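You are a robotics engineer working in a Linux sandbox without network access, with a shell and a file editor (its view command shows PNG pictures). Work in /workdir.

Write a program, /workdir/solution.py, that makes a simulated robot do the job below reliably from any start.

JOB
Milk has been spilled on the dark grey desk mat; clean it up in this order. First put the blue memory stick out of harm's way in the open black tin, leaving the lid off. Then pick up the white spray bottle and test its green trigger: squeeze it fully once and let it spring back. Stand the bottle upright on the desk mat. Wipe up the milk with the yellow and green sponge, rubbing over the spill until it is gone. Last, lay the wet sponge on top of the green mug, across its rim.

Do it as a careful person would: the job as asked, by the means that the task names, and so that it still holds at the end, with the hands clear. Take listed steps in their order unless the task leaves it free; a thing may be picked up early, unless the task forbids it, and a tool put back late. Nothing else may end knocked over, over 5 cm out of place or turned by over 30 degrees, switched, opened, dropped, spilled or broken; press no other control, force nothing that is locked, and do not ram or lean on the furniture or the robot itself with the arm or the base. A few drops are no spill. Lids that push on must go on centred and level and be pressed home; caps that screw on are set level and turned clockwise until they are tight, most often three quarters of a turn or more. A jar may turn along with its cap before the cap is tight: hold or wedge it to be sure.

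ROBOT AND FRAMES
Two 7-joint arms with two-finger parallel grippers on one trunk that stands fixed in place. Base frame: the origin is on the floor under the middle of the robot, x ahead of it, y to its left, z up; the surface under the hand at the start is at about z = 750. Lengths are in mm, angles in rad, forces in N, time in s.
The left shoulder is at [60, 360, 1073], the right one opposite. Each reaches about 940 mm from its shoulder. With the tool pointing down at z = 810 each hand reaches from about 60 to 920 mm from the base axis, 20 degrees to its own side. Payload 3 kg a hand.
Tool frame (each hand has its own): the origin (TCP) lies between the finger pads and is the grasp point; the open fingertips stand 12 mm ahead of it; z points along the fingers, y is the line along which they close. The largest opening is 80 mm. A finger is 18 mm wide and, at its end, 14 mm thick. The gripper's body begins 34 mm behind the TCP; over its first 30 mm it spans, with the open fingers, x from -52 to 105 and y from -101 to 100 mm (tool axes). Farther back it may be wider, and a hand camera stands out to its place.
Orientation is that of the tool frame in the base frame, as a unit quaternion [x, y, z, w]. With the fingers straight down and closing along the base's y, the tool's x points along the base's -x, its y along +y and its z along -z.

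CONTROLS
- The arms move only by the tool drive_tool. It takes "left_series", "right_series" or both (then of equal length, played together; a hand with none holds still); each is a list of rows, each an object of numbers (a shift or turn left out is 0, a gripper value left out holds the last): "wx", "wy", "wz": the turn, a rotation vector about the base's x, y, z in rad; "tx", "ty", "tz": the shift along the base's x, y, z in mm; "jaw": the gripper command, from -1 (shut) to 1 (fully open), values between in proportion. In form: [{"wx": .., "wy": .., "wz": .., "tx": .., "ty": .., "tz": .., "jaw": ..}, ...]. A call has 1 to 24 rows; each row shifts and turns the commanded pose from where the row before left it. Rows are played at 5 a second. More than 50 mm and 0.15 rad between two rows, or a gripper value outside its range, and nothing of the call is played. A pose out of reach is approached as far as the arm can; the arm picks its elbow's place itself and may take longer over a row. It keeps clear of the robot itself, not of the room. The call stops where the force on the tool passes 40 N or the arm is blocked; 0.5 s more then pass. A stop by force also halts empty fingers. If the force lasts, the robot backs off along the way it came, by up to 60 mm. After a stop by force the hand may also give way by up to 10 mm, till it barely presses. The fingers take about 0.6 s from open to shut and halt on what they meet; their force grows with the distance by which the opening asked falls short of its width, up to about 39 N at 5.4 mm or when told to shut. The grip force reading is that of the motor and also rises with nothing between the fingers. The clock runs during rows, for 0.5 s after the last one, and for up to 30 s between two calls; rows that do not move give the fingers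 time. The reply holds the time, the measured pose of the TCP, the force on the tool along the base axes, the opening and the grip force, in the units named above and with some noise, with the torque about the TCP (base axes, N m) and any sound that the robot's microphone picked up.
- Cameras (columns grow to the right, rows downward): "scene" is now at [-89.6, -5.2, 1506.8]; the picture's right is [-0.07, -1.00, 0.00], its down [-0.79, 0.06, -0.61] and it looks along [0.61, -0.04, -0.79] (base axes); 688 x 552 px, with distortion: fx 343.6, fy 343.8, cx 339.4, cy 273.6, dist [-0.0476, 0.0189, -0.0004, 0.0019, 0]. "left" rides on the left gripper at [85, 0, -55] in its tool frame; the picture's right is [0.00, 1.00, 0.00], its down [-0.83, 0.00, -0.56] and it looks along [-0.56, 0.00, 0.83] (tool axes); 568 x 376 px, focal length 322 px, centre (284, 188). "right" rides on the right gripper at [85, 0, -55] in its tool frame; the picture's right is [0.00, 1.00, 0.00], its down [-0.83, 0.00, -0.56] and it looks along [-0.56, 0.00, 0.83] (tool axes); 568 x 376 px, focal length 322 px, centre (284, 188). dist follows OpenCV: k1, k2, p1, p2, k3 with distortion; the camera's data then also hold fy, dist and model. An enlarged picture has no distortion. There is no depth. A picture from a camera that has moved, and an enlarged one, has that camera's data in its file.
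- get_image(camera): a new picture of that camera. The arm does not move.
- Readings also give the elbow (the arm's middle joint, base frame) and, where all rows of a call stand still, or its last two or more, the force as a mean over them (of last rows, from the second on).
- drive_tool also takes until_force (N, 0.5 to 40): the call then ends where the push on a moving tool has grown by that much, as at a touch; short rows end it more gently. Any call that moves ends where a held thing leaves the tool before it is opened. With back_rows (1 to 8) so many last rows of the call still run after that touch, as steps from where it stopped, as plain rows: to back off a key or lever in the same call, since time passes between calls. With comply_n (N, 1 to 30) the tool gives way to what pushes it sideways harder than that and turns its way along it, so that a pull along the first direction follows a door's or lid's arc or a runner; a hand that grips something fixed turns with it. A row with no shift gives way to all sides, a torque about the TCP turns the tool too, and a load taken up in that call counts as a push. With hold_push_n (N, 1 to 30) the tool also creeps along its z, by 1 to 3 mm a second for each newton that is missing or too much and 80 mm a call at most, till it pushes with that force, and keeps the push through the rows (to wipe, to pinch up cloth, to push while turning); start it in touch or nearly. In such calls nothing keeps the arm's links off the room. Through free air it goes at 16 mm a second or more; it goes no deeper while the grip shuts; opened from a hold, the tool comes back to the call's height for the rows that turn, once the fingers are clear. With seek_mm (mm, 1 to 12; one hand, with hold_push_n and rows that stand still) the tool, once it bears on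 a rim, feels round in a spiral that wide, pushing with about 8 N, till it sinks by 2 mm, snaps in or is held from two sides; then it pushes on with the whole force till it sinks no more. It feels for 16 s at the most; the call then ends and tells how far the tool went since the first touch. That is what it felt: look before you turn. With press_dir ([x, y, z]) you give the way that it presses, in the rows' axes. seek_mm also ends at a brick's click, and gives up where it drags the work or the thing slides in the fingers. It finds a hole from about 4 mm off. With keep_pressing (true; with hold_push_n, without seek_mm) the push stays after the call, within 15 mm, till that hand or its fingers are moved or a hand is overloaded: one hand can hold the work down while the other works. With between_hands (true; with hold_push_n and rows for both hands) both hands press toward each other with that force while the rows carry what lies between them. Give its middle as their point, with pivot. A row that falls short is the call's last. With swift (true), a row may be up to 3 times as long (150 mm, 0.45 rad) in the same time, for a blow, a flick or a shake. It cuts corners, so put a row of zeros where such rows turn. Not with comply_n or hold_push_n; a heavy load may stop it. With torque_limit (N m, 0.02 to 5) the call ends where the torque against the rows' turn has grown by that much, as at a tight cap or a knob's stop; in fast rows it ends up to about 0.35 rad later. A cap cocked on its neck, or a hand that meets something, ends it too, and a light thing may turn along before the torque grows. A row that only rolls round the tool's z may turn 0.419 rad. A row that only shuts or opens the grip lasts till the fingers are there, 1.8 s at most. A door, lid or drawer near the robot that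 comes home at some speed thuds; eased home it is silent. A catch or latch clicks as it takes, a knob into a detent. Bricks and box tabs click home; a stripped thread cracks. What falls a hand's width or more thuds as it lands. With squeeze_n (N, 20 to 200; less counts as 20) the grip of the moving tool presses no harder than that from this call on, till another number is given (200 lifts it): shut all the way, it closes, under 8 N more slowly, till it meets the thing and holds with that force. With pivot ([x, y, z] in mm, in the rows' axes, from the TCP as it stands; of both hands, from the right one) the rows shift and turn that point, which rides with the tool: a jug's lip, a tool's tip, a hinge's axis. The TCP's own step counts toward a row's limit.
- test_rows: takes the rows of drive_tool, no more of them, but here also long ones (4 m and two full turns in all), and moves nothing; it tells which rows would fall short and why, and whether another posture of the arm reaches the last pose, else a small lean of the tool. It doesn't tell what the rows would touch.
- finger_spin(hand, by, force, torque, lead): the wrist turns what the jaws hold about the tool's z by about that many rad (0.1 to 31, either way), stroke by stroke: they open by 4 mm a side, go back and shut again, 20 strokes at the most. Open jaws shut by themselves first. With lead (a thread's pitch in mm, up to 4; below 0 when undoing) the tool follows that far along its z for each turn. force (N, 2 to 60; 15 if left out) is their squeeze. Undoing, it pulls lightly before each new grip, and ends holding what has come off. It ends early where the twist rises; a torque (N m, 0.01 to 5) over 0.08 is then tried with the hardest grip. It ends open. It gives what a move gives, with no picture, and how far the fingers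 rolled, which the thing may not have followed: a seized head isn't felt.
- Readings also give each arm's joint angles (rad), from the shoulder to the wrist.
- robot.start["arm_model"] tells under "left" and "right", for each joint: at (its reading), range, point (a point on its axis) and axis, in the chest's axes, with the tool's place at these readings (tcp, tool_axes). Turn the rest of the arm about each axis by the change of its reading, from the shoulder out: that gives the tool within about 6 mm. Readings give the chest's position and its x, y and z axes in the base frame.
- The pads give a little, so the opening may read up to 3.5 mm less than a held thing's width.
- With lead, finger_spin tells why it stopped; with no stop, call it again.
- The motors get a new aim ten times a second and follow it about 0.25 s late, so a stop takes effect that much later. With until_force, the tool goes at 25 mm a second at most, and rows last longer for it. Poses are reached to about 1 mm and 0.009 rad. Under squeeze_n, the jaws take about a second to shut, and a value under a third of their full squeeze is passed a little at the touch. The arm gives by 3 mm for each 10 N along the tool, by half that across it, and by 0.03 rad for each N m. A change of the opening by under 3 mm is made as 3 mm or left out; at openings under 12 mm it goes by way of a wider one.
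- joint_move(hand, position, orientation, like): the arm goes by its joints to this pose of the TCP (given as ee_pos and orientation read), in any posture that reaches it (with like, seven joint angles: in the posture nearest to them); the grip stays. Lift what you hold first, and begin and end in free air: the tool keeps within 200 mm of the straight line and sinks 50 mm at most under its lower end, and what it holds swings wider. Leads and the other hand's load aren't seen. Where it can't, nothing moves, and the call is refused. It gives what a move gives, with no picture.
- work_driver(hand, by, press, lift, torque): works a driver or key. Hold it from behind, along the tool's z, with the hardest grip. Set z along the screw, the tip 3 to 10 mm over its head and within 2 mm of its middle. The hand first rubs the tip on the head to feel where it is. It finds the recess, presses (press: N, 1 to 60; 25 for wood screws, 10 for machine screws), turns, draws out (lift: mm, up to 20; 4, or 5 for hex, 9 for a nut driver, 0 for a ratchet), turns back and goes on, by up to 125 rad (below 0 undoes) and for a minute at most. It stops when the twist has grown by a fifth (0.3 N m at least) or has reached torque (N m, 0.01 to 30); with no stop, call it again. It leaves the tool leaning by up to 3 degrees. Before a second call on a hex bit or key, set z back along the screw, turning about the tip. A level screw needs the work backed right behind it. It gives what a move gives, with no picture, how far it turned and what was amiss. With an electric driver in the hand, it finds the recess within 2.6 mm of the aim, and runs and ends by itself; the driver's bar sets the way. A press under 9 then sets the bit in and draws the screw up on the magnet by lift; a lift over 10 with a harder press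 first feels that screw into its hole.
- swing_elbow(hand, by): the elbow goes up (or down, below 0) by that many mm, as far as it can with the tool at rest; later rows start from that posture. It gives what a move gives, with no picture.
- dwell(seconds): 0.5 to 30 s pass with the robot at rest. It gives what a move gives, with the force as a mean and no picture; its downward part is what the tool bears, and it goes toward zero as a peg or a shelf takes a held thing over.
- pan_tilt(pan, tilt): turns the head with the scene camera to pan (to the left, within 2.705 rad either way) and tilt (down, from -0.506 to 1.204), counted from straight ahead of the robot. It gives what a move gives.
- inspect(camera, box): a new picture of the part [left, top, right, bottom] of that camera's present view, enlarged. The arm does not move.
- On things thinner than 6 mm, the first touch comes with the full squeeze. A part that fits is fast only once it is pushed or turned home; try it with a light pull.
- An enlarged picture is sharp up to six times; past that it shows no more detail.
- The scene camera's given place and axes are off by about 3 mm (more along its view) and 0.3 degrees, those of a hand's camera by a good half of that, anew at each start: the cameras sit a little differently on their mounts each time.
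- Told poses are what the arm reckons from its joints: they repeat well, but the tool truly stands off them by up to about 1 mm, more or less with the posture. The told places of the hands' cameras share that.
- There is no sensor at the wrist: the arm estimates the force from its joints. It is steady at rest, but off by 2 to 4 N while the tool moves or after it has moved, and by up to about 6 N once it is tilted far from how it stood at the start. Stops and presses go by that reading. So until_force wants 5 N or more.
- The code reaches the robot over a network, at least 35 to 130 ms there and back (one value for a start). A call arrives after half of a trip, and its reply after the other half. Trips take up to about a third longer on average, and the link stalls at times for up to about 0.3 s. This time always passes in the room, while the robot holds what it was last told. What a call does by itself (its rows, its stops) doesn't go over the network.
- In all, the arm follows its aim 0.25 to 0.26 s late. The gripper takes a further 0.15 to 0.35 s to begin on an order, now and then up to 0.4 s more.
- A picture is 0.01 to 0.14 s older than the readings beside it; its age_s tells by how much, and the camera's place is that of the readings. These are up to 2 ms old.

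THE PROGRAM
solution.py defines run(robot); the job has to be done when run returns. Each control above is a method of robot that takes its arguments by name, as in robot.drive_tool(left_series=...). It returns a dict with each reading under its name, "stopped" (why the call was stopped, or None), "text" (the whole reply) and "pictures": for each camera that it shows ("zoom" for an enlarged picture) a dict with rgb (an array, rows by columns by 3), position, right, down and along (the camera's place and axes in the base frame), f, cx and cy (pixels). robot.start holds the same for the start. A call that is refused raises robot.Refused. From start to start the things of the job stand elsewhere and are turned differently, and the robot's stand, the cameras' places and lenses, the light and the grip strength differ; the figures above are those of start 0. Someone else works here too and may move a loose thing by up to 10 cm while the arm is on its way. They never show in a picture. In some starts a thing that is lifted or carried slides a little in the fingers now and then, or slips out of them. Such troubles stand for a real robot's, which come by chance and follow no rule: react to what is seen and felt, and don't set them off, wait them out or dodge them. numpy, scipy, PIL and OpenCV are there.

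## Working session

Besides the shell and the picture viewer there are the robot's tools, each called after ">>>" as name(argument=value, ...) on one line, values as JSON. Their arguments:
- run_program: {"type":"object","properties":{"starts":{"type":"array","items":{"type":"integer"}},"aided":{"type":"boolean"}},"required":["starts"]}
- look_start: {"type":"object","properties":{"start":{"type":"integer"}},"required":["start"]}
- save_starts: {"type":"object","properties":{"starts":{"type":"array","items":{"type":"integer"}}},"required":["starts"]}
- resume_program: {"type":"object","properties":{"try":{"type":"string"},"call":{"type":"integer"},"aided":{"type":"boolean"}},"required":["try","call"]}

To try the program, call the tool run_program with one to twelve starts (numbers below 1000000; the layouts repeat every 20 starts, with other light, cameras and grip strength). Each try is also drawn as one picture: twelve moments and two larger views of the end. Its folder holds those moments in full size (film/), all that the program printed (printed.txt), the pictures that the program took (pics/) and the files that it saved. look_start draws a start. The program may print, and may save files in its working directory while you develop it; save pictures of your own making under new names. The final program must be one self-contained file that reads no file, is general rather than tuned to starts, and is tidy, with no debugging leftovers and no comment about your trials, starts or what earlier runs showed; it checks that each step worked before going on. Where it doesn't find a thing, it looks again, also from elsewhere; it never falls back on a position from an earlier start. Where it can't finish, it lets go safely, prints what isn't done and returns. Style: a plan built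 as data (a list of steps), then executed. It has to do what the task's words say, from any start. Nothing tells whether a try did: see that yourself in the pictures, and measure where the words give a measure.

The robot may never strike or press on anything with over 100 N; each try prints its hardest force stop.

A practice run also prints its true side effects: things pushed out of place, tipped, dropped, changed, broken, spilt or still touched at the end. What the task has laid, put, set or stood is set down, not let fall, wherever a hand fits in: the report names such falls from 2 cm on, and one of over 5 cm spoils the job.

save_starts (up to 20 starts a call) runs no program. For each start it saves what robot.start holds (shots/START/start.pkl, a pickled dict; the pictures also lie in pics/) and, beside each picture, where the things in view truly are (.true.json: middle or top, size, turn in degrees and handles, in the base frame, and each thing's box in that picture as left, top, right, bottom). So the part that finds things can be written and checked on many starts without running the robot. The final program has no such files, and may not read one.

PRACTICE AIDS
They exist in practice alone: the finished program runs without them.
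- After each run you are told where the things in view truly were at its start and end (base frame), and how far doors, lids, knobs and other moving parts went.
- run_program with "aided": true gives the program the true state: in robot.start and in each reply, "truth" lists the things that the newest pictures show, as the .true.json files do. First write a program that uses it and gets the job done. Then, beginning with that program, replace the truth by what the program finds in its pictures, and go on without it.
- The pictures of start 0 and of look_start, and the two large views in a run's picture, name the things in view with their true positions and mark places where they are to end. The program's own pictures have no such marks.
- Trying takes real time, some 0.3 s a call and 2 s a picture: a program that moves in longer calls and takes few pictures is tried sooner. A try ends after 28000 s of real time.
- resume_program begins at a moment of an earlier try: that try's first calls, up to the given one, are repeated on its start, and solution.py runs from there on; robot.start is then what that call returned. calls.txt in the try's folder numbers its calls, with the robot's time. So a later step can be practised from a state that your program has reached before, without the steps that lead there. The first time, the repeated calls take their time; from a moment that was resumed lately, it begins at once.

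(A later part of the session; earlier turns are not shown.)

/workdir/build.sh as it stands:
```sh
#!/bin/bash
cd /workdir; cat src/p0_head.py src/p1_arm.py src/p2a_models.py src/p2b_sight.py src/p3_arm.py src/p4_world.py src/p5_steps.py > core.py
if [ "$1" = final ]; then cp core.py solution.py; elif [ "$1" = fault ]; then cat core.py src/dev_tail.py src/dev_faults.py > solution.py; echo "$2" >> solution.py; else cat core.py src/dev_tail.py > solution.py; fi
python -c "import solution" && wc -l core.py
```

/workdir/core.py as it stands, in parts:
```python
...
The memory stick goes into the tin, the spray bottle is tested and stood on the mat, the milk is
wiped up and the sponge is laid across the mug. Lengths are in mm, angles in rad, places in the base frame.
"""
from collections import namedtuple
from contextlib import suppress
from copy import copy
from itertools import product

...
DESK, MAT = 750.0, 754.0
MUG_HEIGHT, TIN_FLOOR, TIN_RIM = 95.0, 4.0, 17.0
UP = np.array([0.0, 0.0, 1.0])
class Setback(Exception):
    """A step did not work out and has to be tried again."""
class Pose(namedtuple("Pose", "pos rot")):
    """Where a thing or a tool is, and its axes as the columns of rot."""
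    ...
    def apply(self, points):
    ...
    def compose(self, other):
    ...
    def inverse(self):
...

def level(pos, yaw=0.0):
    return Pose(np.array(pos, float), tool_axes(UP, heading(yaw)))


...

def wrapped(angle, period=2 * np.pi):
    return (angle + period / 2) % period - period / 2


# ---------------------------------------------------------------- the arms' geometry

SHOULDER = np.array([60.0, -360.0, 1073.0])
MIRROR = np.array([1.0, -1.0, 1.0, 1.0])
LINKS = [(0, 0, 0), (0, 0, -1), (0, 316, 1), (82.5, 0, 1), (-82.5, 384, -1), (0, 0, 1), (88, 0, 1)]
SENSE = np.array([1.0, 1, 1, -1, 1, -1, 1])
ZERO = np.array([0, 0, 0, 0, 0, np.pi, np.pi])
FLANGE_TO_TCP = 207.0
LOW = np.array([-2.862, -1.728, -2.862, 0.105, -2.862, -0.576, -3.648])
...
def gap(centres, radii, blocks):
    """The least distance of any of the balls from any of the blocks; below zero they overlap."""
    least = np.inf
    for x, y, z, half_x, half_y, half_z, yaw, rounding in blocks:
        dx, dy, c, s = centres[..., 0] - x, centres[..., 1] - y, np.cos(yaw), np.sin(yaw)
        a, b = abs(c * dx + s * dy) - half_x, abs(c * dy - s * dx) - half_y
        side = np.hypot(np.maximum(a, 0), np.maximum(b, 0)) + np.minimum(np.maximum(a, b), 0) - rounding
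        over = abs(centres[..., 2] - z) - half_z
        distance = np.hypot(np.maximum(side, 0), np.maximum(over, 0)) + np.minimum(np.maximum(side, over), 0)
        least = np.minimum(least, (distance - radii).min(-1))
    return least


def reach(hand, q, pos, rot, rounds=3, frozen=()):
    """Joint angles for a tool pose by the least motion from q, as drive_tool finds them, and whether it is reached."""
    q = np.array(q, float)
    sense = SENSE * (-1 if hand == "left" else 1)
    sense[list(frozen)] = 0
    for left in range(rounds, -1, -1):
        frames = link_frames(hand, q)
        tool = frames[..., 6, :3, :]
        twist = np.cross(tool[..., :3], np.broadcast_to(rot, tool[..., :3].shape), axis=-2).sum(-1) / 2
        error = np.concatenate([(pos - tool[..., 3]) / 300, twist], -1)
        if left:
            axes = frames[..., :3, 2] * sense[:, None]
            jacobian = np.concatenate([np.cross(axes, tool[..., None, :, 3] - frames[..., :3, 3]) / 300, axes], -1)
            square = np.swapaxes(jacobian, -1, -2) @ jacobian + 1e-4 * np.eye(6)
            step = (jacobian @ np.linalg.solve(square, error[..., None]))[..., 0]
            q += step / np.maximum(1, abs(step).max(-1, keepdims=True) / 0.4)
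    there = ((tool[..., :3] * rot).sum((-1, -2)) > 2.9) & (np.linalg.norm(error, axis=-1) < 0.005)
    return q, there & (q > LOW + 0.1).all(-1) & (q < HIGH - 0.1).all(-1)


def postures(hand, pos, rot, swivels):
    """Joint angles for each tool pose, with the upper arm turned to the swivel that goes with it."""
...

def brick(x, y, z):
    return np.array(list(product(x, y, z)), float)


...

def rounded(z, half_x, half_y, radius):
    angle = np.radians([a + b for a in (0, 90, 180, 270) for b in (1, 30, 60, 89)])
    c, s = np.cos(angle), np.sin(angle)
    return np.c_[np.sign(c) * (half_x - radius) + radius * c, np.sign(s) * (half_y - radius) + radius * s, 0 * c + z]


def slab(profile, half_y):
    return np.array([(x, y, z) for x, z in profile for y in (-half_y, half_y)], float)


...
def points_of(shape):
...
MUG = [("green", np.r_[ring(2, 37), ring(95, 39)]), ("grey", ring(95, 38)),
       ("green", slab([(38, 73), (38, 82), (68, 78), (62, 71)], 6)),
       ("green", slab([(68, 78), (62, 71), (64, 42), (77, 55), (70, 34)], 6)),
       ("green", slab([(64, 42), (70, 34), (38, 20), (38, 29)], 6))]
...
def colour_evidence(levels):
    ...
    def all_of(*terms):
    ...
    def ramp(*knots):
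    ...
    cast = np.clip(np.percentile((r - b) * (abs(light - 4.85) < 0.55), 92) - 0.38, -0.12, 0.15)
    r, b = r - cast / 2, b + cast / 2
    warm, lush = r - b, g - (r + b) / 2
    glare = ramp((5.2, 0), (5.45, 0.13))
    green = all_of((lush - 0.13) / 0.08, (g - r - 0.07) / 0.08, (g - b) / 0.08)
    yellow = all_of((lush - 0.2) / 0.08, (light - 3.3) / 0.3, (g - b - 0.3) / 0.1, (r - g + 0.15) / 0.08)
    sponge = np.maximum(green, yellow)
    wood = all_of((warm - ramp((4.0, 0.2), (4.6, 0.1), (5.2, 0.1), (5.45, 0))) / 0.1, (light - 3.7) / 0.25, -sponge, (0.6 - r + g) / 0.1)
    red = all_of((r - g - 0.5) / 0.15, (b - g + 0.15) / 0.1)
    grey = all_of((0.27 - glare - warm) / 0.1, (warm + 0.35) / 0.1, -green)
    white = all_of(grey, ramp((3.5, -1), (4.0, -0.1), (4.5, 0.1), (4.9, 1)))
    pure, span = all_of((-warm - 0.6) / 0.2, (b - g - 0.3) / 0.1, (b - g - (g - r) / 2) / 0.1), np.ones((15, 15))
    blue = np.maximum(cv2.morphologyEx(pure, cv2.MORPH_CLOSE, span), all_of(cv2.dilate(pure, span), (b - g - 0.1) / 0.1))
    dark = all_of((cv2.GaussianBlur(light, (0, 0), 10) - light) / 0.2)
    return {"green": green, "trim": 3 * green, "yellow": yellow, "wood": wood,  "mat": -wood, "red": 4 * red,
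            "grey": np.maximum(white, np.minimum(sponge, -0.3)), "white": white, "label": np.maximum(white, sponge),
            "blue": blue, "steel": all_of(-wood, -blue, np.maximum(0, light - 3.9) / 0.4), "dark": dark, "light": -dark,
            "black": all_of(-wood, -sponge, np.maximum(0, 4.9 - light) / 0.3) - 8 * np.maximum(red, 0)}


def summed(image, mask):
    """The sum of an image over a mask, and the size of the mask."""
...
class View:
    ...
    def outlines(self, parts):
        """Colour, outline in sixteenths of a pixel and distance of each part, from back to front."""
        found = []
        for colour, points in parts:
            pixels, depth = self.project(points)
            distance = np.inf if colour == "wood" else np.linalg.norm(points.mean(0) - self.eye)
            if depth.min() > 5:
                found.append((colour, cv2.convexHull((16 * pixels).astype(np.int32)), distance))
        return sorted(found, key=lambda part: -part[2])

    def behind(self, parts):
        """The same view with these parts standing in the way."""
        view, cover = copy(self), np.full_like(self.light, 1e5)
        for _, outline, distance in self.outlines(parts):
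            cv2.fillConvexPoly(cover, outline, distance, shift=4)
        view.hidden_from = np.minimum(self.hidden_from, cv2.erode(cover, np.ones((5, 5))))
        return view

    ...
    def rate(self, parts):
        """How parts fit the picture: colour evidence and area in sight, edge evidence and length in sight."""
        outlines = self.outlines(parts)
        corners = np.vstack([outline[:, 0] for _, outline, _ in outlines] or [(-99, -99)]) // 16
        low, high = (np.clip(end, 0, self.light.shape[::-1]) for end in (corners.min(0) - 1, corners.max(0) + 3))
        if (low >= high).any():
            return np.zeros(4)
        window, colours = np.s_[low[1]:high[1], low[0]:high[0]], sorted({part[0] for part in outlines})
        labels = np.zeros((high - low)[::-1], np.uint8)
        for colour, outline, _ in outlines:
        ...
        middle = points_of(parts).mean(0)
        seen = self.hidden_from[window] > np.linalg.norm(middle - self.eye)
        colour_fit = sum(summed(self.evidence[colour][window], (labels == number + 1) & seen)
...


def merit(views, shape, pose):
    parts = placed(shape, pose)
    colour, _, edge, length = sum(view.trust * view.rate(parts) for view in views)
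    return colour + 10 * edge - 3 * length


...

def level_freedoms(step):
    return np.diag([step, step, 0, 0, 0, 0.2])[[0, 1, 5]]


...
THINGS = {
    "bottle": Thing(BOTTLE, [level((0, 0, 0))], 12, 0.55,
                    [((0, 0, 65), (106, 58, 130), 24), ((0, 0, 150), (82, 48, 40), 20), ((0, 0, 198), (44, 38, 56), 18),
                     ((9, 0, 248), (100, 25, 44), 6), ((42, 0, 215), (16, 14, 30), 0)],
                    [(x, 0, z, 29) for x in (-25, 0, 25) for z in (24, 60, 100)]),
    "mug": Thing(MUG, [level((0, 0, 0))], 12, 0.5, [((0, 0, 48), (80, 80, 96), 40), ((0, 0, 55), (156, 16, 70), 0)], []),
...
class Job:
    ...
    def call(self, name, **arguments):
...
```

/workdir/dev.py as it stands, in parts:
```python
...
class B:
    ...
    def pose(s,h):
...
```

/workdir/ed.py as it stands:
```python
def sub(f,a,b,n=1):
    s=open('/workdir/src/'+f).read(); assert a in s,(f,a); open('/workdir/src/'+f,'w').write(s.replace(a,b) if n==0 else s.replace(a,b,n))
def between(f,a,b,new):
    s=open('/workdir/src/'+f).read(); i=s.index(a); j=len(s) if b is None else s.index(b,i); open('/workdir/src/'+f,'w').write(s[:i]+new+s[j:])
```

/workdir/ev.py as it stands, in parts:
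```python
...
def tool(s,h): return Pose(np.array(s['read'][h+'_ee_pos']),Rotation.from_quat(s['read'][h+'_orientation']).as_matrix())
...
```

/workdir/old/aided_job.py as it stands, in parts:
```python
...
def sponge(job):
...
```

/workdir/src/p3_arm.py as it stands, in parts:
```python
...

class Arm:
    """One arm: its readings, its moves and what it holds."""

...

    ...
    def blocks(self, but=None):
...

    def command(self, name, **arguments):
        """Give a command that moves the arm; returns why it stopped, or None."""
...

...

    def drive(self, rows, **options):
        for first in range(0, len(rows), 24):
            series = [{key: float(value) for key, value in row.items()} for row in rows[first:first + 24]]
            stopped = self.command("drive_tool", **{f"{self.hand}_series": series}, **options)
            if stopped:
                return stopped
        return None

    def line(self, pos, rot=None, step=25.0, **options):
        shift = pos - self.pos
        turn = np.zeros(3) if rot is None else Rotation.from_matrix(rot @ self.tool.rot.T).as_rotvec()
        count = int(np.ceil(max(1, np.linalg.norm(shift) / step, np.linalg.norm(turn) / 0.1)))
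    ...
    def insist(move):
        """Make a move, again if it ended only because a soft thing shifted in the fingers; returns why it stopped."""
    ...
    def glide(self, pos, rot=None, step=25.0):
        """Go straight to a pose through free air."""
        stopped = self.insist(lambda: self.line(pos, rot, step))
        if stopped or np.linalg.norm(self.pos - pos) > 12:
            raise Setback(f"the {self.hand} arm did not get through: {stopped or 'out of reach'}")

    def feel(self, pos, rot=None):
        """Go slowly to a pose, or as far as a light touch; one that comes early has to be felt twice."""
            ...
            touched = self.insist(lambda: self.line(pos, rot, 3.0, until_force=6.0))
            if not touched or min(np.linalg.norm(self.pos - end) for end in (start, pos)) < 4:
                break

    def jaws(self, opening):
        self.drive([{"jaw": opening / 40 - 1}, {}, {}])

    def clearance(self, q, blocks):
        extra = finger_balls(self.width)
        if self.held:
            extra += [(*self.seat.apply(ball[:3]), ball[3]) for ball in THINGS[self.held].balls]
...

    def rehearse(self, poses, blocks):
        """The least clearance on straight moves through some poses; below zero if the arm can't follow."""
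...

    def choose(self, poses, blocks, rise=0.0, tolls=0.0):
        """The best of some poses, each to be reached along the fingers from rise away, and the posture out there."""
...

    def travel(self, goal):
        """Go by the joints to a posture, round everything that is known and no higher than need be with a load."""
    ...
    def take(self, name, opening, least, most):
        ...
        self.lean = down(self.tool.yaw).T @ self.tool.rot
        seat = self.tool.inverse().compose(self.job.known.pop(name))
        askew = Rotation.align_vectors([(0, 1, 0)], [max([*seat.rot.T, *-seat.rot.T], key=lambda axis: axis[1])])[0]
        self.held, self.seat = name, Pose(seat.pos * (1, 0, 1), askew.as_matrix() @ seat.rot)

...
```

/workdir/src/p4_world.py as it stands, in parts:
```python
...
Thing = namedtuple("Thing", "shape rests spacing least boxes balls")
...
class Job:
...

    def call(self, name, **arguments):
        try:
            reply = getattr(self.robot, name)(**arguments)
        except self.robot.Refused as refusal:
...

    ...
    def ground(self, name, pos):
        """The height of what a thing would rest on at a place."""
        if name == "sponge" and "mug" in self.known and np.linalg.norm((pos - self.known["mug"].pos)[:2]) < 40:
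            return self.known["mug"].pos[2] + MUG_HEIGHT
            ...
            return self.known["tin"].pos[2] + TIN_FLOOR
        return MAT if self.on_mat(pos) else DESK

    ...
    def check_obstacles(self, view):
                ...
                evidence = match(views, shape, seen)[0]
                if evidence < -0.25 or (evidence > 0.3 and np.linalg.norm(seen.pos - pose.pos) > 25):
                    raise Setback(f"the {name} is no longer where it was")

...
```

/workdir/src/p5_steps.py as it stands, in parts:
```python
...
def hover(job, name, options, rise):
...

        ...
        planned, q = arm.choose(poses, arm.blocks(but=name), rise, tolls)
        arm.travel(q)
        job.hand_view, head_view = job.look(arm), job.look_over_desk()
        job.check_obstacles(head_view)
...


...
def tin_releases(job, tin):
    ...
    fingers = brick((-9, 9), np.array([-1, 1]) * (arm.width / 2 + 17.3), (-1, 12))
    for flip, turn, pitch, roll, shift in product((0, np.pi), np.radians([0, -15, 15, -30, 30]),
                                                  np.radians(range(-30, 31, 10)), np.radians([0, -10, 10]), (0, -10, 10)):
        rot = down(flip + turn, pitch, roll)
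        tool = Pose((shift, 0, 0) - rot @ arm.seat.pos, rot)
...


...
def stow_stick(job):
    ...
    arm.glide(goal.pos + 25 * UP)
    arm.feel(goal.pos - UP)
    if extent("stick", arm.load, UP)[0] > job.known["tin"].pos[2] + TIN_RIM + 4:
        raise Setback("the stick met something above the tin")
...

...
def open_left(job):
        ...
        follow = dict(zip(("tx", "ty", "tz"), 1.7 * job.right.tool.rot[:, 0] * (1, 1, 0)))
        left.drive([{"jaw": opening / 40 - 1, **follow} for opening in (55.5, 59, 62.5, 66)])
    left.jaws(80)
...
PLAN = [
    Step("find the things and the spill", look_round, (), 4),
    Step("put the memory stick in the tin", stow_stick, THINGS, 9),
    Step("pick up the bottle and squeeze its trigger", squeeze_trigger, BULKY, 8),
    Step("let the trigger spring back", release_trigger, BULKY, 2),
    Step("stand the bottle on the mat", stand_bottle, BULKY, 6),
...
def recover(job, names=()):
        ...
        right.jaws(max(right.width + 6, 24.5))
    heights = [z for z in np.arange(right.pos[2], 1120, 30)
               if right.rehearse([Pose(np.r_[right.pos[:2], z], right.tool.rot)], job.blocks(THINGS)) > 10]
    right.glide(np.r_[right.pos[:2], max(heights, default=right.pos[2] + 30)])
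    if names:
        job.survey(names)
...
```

```bash
cd /workdir && python - <<'E'
from ed import *
between('p3_arm.py','    def command(','    def drive(','''    def check_hold(self):
        """Raise a setback if the fingers have lost their hold on what they carry."""
        def slack():
            return self.width < 4 or self.grip < 3

        if self.held and slack():
            # Fingers that are still closing may catch the thing again, further along.
            self.job.call("dwell", seconds=1.5)
            if not slack():
                raise Setback(f"the {self.held} slid in the fingers")
            lost, self.held = self.held, None
            raise Setback(f"the {lost} slipped out of the fingers")

    def command(self, name, **arguments):
        """Give a command that moves the arm; returns why it stopped, or None."""
        stopped = self.job.call(name, **arguments)["stopped"]
        self.job.right.check_hold()
        return stopped

''')
sub('p3_arm.py','''    def choose(self,''','''    def rise(self, height, blocks):
        """Go straight up toward a height, as far as there is room."""
        for z in np.arange(height, self.pos[2] + 15, -30):
            if self.rehearse([Pose(np.r_[self.pos[:2], z], self.tool.rot)], blocks) > 10:
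                return self.glide(np.r_[self.pos[:2], z], step=35)

    def choose(self,''')
between('p5_steps.py','    heights = [z for z','    if names:','''    right.glide(right.pos + 15 * UP)
    right.rise(1120, job.blocks(without=THINGS))
''')
sub('p5_steps.py','''        arm.travel(q)
        job.hand_view, head_view''','''        arm.rise(planned.pos[2] + rise, arm.blocks())
        arm.travel(q)
        job.hand_view, head_view''')
sub('p5_steps.py','''    arm.feel(goal.pos - UP)
''','''    arm.feel(goal.pos + 1.5 * UP)
''')
E
./build.sh; grep -n "def recover" -A18 core.py
```

```text
1278 core.py
1227:def recover(job, names=()):
1228-    """After a setback: free both hands, rise out of harm's way and look at the desk afresh."""
1229-    left, right = job.left, job.right
1230-    if job.corner is None:
1231-        return
1232-    if abs(left.tool.rot[2, 2]) < 0.5 and left.pos[1] < job.corner[1] + 600:
1233-        open_left(job)
1234-        park_left(job)
1235-    if right.held == "bottle":
1236-        set_down(job)
1237-    if not right.held and (right.grip > 3 or right.width < 20):
1238-        right.jaws(max(right.width + 6, 24.5))
1239-    right.glide(right.pos + 15 * UP)
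1240-    right.rise(1120, job.blocks(without=THINGS))
1241-    if names:
1242-        job.survey(names)
1243-
1244-
1245-def let_go(job):
```

```bash
cd /workdir && python -m pyflakes core.py; python -m pycodestyle --max-line-length=120 core.py 2>&1 | head -40; awk 'length>120 {print FILENAME":"FNR": "length": "$0}' src/p*.py; python - <<'E'
import re,ast
s=open('/workdir/core.py').read(); t=ast.parse(s)
names=[n.name for n in ast.walk(t) if isinstance(n,(ast.FunctionDef,ast.ClassDef))]+[x.id for n in t.body if isinstance(n,ast.Assign) for tt in n.targets for x in ast.walk(tt) if isinstance(x,ast.Name)]
print([n for n in names if len(re.findall(r'\b%s\b'%n,s))<2])
E
```

```text
python3.13: No module named pycodestyle
src/p2b_sight.py:23: 137:     wood = all_of((warm - ramp((4.0, 0.2), (4.6, 0.1), (5.2, 0.1), (5.45, 0))) / 0.1, (light - 3.7) / 0.25, -sponge, (0.6 - r + g) / 0.1)
src/p2b_sight.py:28: 121:     blue = np.maximum(cv2.morphologyEx(pure, cv2.MORPH_CLOSE, span), all_of(cv2.dilate(pure, span), (b - g - 0.1) / 0.1))
src/p2b_sight.py:102: 121:         edge_fit = sum(summed(self.edges[axis][window], (np.roll(labels, -1, axis) != labels) & seen) for axis in (0, 1))
src/p3_arm.py:161: 121:             pose = dict(position=tool[:3, 3].tolist(), orientation=Rotation.from_matrix(tool[:3, :3]).as_quat().tolist())
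src/p4_world.py:14: 121:     "mug": Thing(MUG, [level((0, 0, 0))], 12, 0.5, [((0, 0, 48), (80, 80, 96), 40), ((0, 0, 55), (156, 16, 70), 0)], []),
src/p4_world.py:63: 123:         box = [int(camera[middle] + side * half * share) for side in (-1, 1) for middle, share in (("cx", 1), ("cy", 0.8))]
src/p4_world.py:92: 122:         if name == "stick" and "tin" in self.known and (abs(self.known["tin"].inverse().apply(pos))[:2] < (45, 28)).all():
src/p4_world.py:125: 126:         if evidence > thing.least * (0.6 if span else 1) and area > 0.4 * np.prod(np.ptp(points_of(thing.shape), axis=0)[:2]):
src/p5_steps.py:20: 122:                    key=lambda pose: np.linalg.norm(pose.pos - planned.pos) + 200 * np.linalg.norm(pose.rot - planned.rot))
src/p5_steps.py:67: 121:     footprint = brick(np.linspace(-12, 12, 13), [side * (outer + y) for side in (-1, 1) for y in range(-10, 5, 2)], (0,))
src/p5_steps.py:85: 122:                                                   np.radians(range(-30, 31, 10)), np.radians([0, -10, 10]), (0, -10, 10)):
src/p5_steps.py:222: 126:     left.drive([{"jaw": opening / 40 - 1, **follow} for opening in (62.5, 59, 55.5, 52)] + [{"jaw": 46 / 40 - 1}, {}, {}, {}])
['run']
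python3.13: No module named pyflakes
```

```bash
cd /workdir && python - <<'E'
from ed import *
sub('p0_head.py','''wiped up and the sponge is laid across the mug. Lengths are in mm, angles in rad, places in the base frame.
"""''','''wiped up and the sponge is laid across the mug. Lengths are in mm, angles in rad, places in the base frame.

Things are found by fitting coloured models to the pictures, and the arms' ways are planned round them.
PLAN, at the end of the file, lists the steps. A step that sees or feels trouble raises a Setback; the
robot then frees its hands, looks at the desk afresh and tries that step again.
"""''')
sub('p0_head.py','''def level(pos, yaw=0.0):
''','''def level(pos, yaw=0.0):
    """An upright pose."""
''')
sub('p0_head.py','''def wrapped(angle, period=2 * np.pi):
    return (angle + period / 2) % period - period / 2

''','''def wrapped(angle, period=2 * np.pi):
    return (angle + period / 2) % period - period / 2


def distance(a, b):
    return np.linalg.norm(a - b)
''')
sub('p1_arm.py','''
# ---------------------------------------------------------------- the arms' geometry

SHOULDER = np.array([60.0, -360.0, 1073.0])
MIRROR = np.array([1.0, -1.0, 1.0, 1.0])
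LINKS''','''

# ---------------------------------------------------------------- the arms' geometry

# The right arm; the left one is its mirror image. A link is (offset, length, twist in quarter turns).
SHOULDER = np.array([60.0, -360.0, 1073.0])
MIRROR = np.array([1.0, -1.0, 1.0, 1.0])
LINKS''')
sub('p1_arm.py','''    return None



def legs''','''    return None


def legs''')
sub('p1_arm.py','''        distance = np.hypot(np.maximum(side, 0), np.maximum(over, 0)) + np.minimum(np.maximum(side, over), 0)
        least = np.minimum(least, (distance - radii).min(-1))''','''        apart = np.hypot(np.maximum(side, 0), np.maximum(over, 0)) + np.minimum(np.maximum(side, over), 0)
        least = np.minimum(least, (apart - radii).min(-1))''')
sub('p1_arm.py','''    for left in range(rounds, -1, -1):''','''    for remaining in range(rounds, -1, -1):''')
sub('p1_arm.py','''        if left:
''','''        if remaining:
''')
sub('p2a_models.py','''def brick(x, y, z):
''','''def brick(x, y, z):
    """All points with these coordinates."""
''')
sub('p2a_models.py','''def rounded(z, half_x, half_y, radius):
''','''def rounded(z, half_x, half_y, radius):
    """A level rectangle with round corners."""
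''')
sub('p2a_models.py','''def slab(profile, half_y):
''','''def slab(profile, half_y):
    """An upright plate with a profile in x and z."""
''')
between('p2b_sight.py','    wood = all_of(','    red = all_of','''    warm_enough = ramp((4.0, 0.2), (4.6, 0.1), (5.2, 0.1), (5.45, 0))
    wood = all_of((warm - warm_enough) / 0.1, (light - 3.7) / 0.25, -sponge, (0.6 - r + g) / 0.1)
''')
between('p2b_sight.py','    pure, span = ','    dark = all_of','''    pure, span = all_of((-warm - 0.6) / 0.2, (b - g - 0.3) / 0.1, (b - g - (g - r) / 2) / 0.1), np.ones((15, 15))
    pale = all_of(cv2.dilate(pure, span), (b - g - 0.1) / 0.1)
    blue = np.maximum(cv2.morphologyEx(pure, cv2.MORPH_CLOSE, span), pale)
''')
sub('p2b_sight.py','"wood": wood,  "mat"','"wood": wood, "mat"')
sub('p2b_sight.py','''            distance = np.inf if colour == "wood" else np.linalg.norm(points.mean(0) - self.eye)
''','''            away = np.inf if colour == "wood" else distance(points.mean(0), self.eye)
''')
sub('p2b_sight.py','''.astype(np.int32)), distance))''','''.astype(np.int32)), away))''')
sub('p2b_sight.py','''        for _, outline, distance in self.outlines(parts):
            cv2.fillConvexPoly(cover, outline, distance, shift=4)''','''        for _, outline, away in self.outlines(parts):
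            cv2.fillConvexPoly(cover, outline, away, shift=4)''')
sub('p2b_sight.py','np.linalg.norm(middle - self.eye)','distance(middle, self.eye)')
sub('p2b_sight.py','''        edge_fit = sum(summed(self.edges[axis][window], (np.roll(labels, -1, axis) != labels) & seen) for axis in (0, 1))
''','''        edge_fit = sum(summed(edges[window], (np.roll(labels, -1, axis) != labels) & seen)
                       for axis, edges in enumerate(self.edges))
''')
sub('p2b_sight.py','''def merit(views, shape, pose):
''','''def merit(views, shape, pose):
    """How well a shape at a pose explains the colours and edges in some views."""
''')
sub('p2b_sight.py','''def level_freedoms(step):
''','''def level_freedoms(step):
    """How a thing can move on the desk: along x, along y, and about the upright."""
''')
between('p3_arm.py','            pose = dict(position','            if stopped:\n                raise Setback(f"the {self.hand} arm did not get through: {stopped}")','''            aim = dict(hand=self.hand, like=q.tolist(), position=tool[:3, 3].tolist(),
                       orientation=Rotation.from_matrix(tool[:3, :3]).as_quat().tolist())
            stopped = self.insist(lambda: self.command("joint_move", **aim))
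''')
sub('p3_arm.py','np.linalg.norm(self.pos - pos) > 12','distance(self.pos, pos) > 12')
sub('p3_arm.py','min(np.linalg.norm(self.pos - end) for end in (start, pos)) < 4','min(distance(self.pos, start), distance(self.pos, pos)) < 4')
sub('p3_arm.py','''    def drive(self, rows, **options):
''','''    def drive(self, rows, **options):
        """Play any number of rows; returns why they stopped, or None."""
''')
sub('p3_arm.py','''    def clearance(self, q, blocks):
''','''    def clearance(self, q, blocks):
        """How far the arm and its load keep from some blocks and from the desk in any array of postures."""
''')
sub('p3_arm.py','''                return self.glide(np.r_[self.pos[:2], z], step=35)
''','''                self.glide(np.r_[self.pos[:2], z], step=35)
                break
''')
sub('p3_arm.py','''        seat = self.tool.inverse().compose(self.job.known.pop(name))
''','''        # The fingers have centred the thing and turned its nearest side flat against them.
        seat = self.tool.inverse().compose(self.job.known.pop(name))
''')
sub('p4_world.py','''    "mug": Thing(MUG, [level((0, 0, 0))], 12, 0.5, [((0, 0, 48)''','''    "mug": Thing(MUG, [level((0, 0, 0))], 12, 0.5,
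                 [((0, 0, 48)''')
sub('p4_world.py','''        box = [int(camera[middle] + side * half * share) for side in (-1, 1) for middle, share in (("cx", 1), ("cy", 0.8))]
''','''        box = [int(camera[middle] + side * half * share)
               for side in (-1, 1) for middle, share in (("cx", 1), ("cy", 0.8))]
''')
between('p4_world.py','        if name == "sponge" and "mug" in self.known and np.linalg','        return MAT if','''        mug, tin = self.known.get("mug"), self.known.get("tin")
        if name == "sponge" and mug and distance(pos[:2], mug.pos[:2]) < 40:
            return mug.pos[2] + MUG_HEIGHT
        if name == "stick" and tin and (abs(tin.inverse().apply(pos))[:2] < (45, 28)).all():
            return tin.pos[2] + TIN_FLOOR
''')
sub('p4_world.py','''        if evidence > thing.least * (0.6 if span else 1) and area > 0.4 * np.prod(np.ptp(points_of(thing.shape), axis=0)[:2]):
''','''        footprint = np.prod(np.ptp(points_of(thing.shape), axis=0)[:2])
        if evidence > thing.least * (0.6 if span else 1) and area > 0.4 * footprint:
''')
sub('p4_world.py','np.linalg.norm(seen.pos - pose.pos) > 25','distance(seen.pos, pose.pos) > 25')
sub('p4_world.py','''    def call(self, name, **arguments):
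''','''    def call(self, name, **arguments):
        """Use one of the robot's controls and keep its readings."""
''')
s=open('src/p5_steps.py').read()
import re
s=re.sub(r'np\.linalg\.norm\(((?:[\w.]+|trigger_grip\(bottle\)\.pos)) - ([\w.]+)\)',r'distance(\1, \2)',s)
open('src/p5_steps.py','w').write(s)
sub('p5_steps.py','''    footprint = brick(np.linspace(-12, 12, 13), [side * (outer + y) for side in (-1, 1) for y in range(-10, 5, 2)], (0,))
''','''    footprint = brick(np.linspace(-12, 12, 13), np.outer((-1, 1), outer + np.arange(-10, 5, 2)).ravel(), (0,))
''')
sub('p5_steps.py','''    for flip, turn, pitch, roll, shift in product((0, np.pi), np.radians([0, -15, 15, -30, 30]),
                                                  np.radians(range(-30, 31, 10)), np.radians([0, -10, 10]), (0, -10, 10)):
''','''    turns, pitches, rolls = map(np.radians, ([0, -15, 15, -30, 30], range(-30, 31, 10), [0, -10, 10]))
    for flip, turn, pitch, roll, shift in product((0, np.pi), turns, pitches, rolls, (0, -10, 10)):
''')
sub('p5_steps.py','''    left.drive([{"jaw": opening / 40 - 1, **follow} for opening in (62.5, 59, 55.5, 52)] + [{"jaw": 46 / 40 - 1}, {}, {}, {}])
''','''    left.drive([grip_row(opening) | follow for opening in (62.5, 59, 55.5, 52)] + [grip_row(46), {}, {}, {}])
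''')
sub('p5_steps.py','''[{"jaw": opening / 40 - 1, **follow} for opening in (55.5''','''[grip_row(opening) | follow for opening in (55.5''')
sub('p3_arm.py','''self.drive([{"jaw": opening / 40 - 1}, {}, {}])''','''self.drive([grip_row(opening), {}, {}])''')
sub('p3_arm.py','''class Arm:''','''def grip_row(opening):
    return {"jaw": opening / 40 - 1}


class Arm:''')
for name,doc in dict(
 stow_stick="Pick up the stick, set it down in the tin and see that it lies there.",
 check_bottle_grip="Look at the bottle in the fingers; it must not have slid far.",
 squeeze_trigger="Hold the bottle up with the right hand and pinch the trigger home with the left one.",
 release_trigger="Let go of the trigger and see that it has sprung back.",
 stand_bottle="Set the bottle down on the mat and see that it stands there.",
 hold_sponge="See to it that the right hand holds the sponge.",
 wipe_milk="Look for milk and rub it away, a little harder each time, until none is seen.",
 lay_sponge="Set the sponge down on the mug's rim and see that it lies there.").items():
    sub('p5_steps.py','def %s(job):\n'%name,'def %s(job):\n    """%s"""\n'%(name,doc))
E
./build.sh; awk 'length>120 {print FILENAME":"FNR": "length": "$0}' src/p*.py; grep -n "linalg.norm" src/p5_steps.py; python - <<'E'
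import re
s=open('/workdir/core.py').read()
print(len(re.findall(r'\n\n\n\n',s)), [m.group(0)[-30:] for m in re.finditer(r'[^\n]\n\n(def |class |# ---)[^\n]*',s) ])
E
```

```text
1317 core.py
341:    return bool(np.linalg.norm(offset[:2]) < 14 and offset[2] > MUG_HEIGHT)
0 ['e\n\ndef brick(x, y, z):', '\n\ndef colour_evidence(levels):', 'g\n\ndef grip_row(opening):', 'ver(job, name, options, rise):', '\n\ndef stick_grips(job, stick):', 'job, arm, landmark, freedoms):', 'def sponge_grips(job, sponge):', 'n\n\ndef look_round(job):']
```

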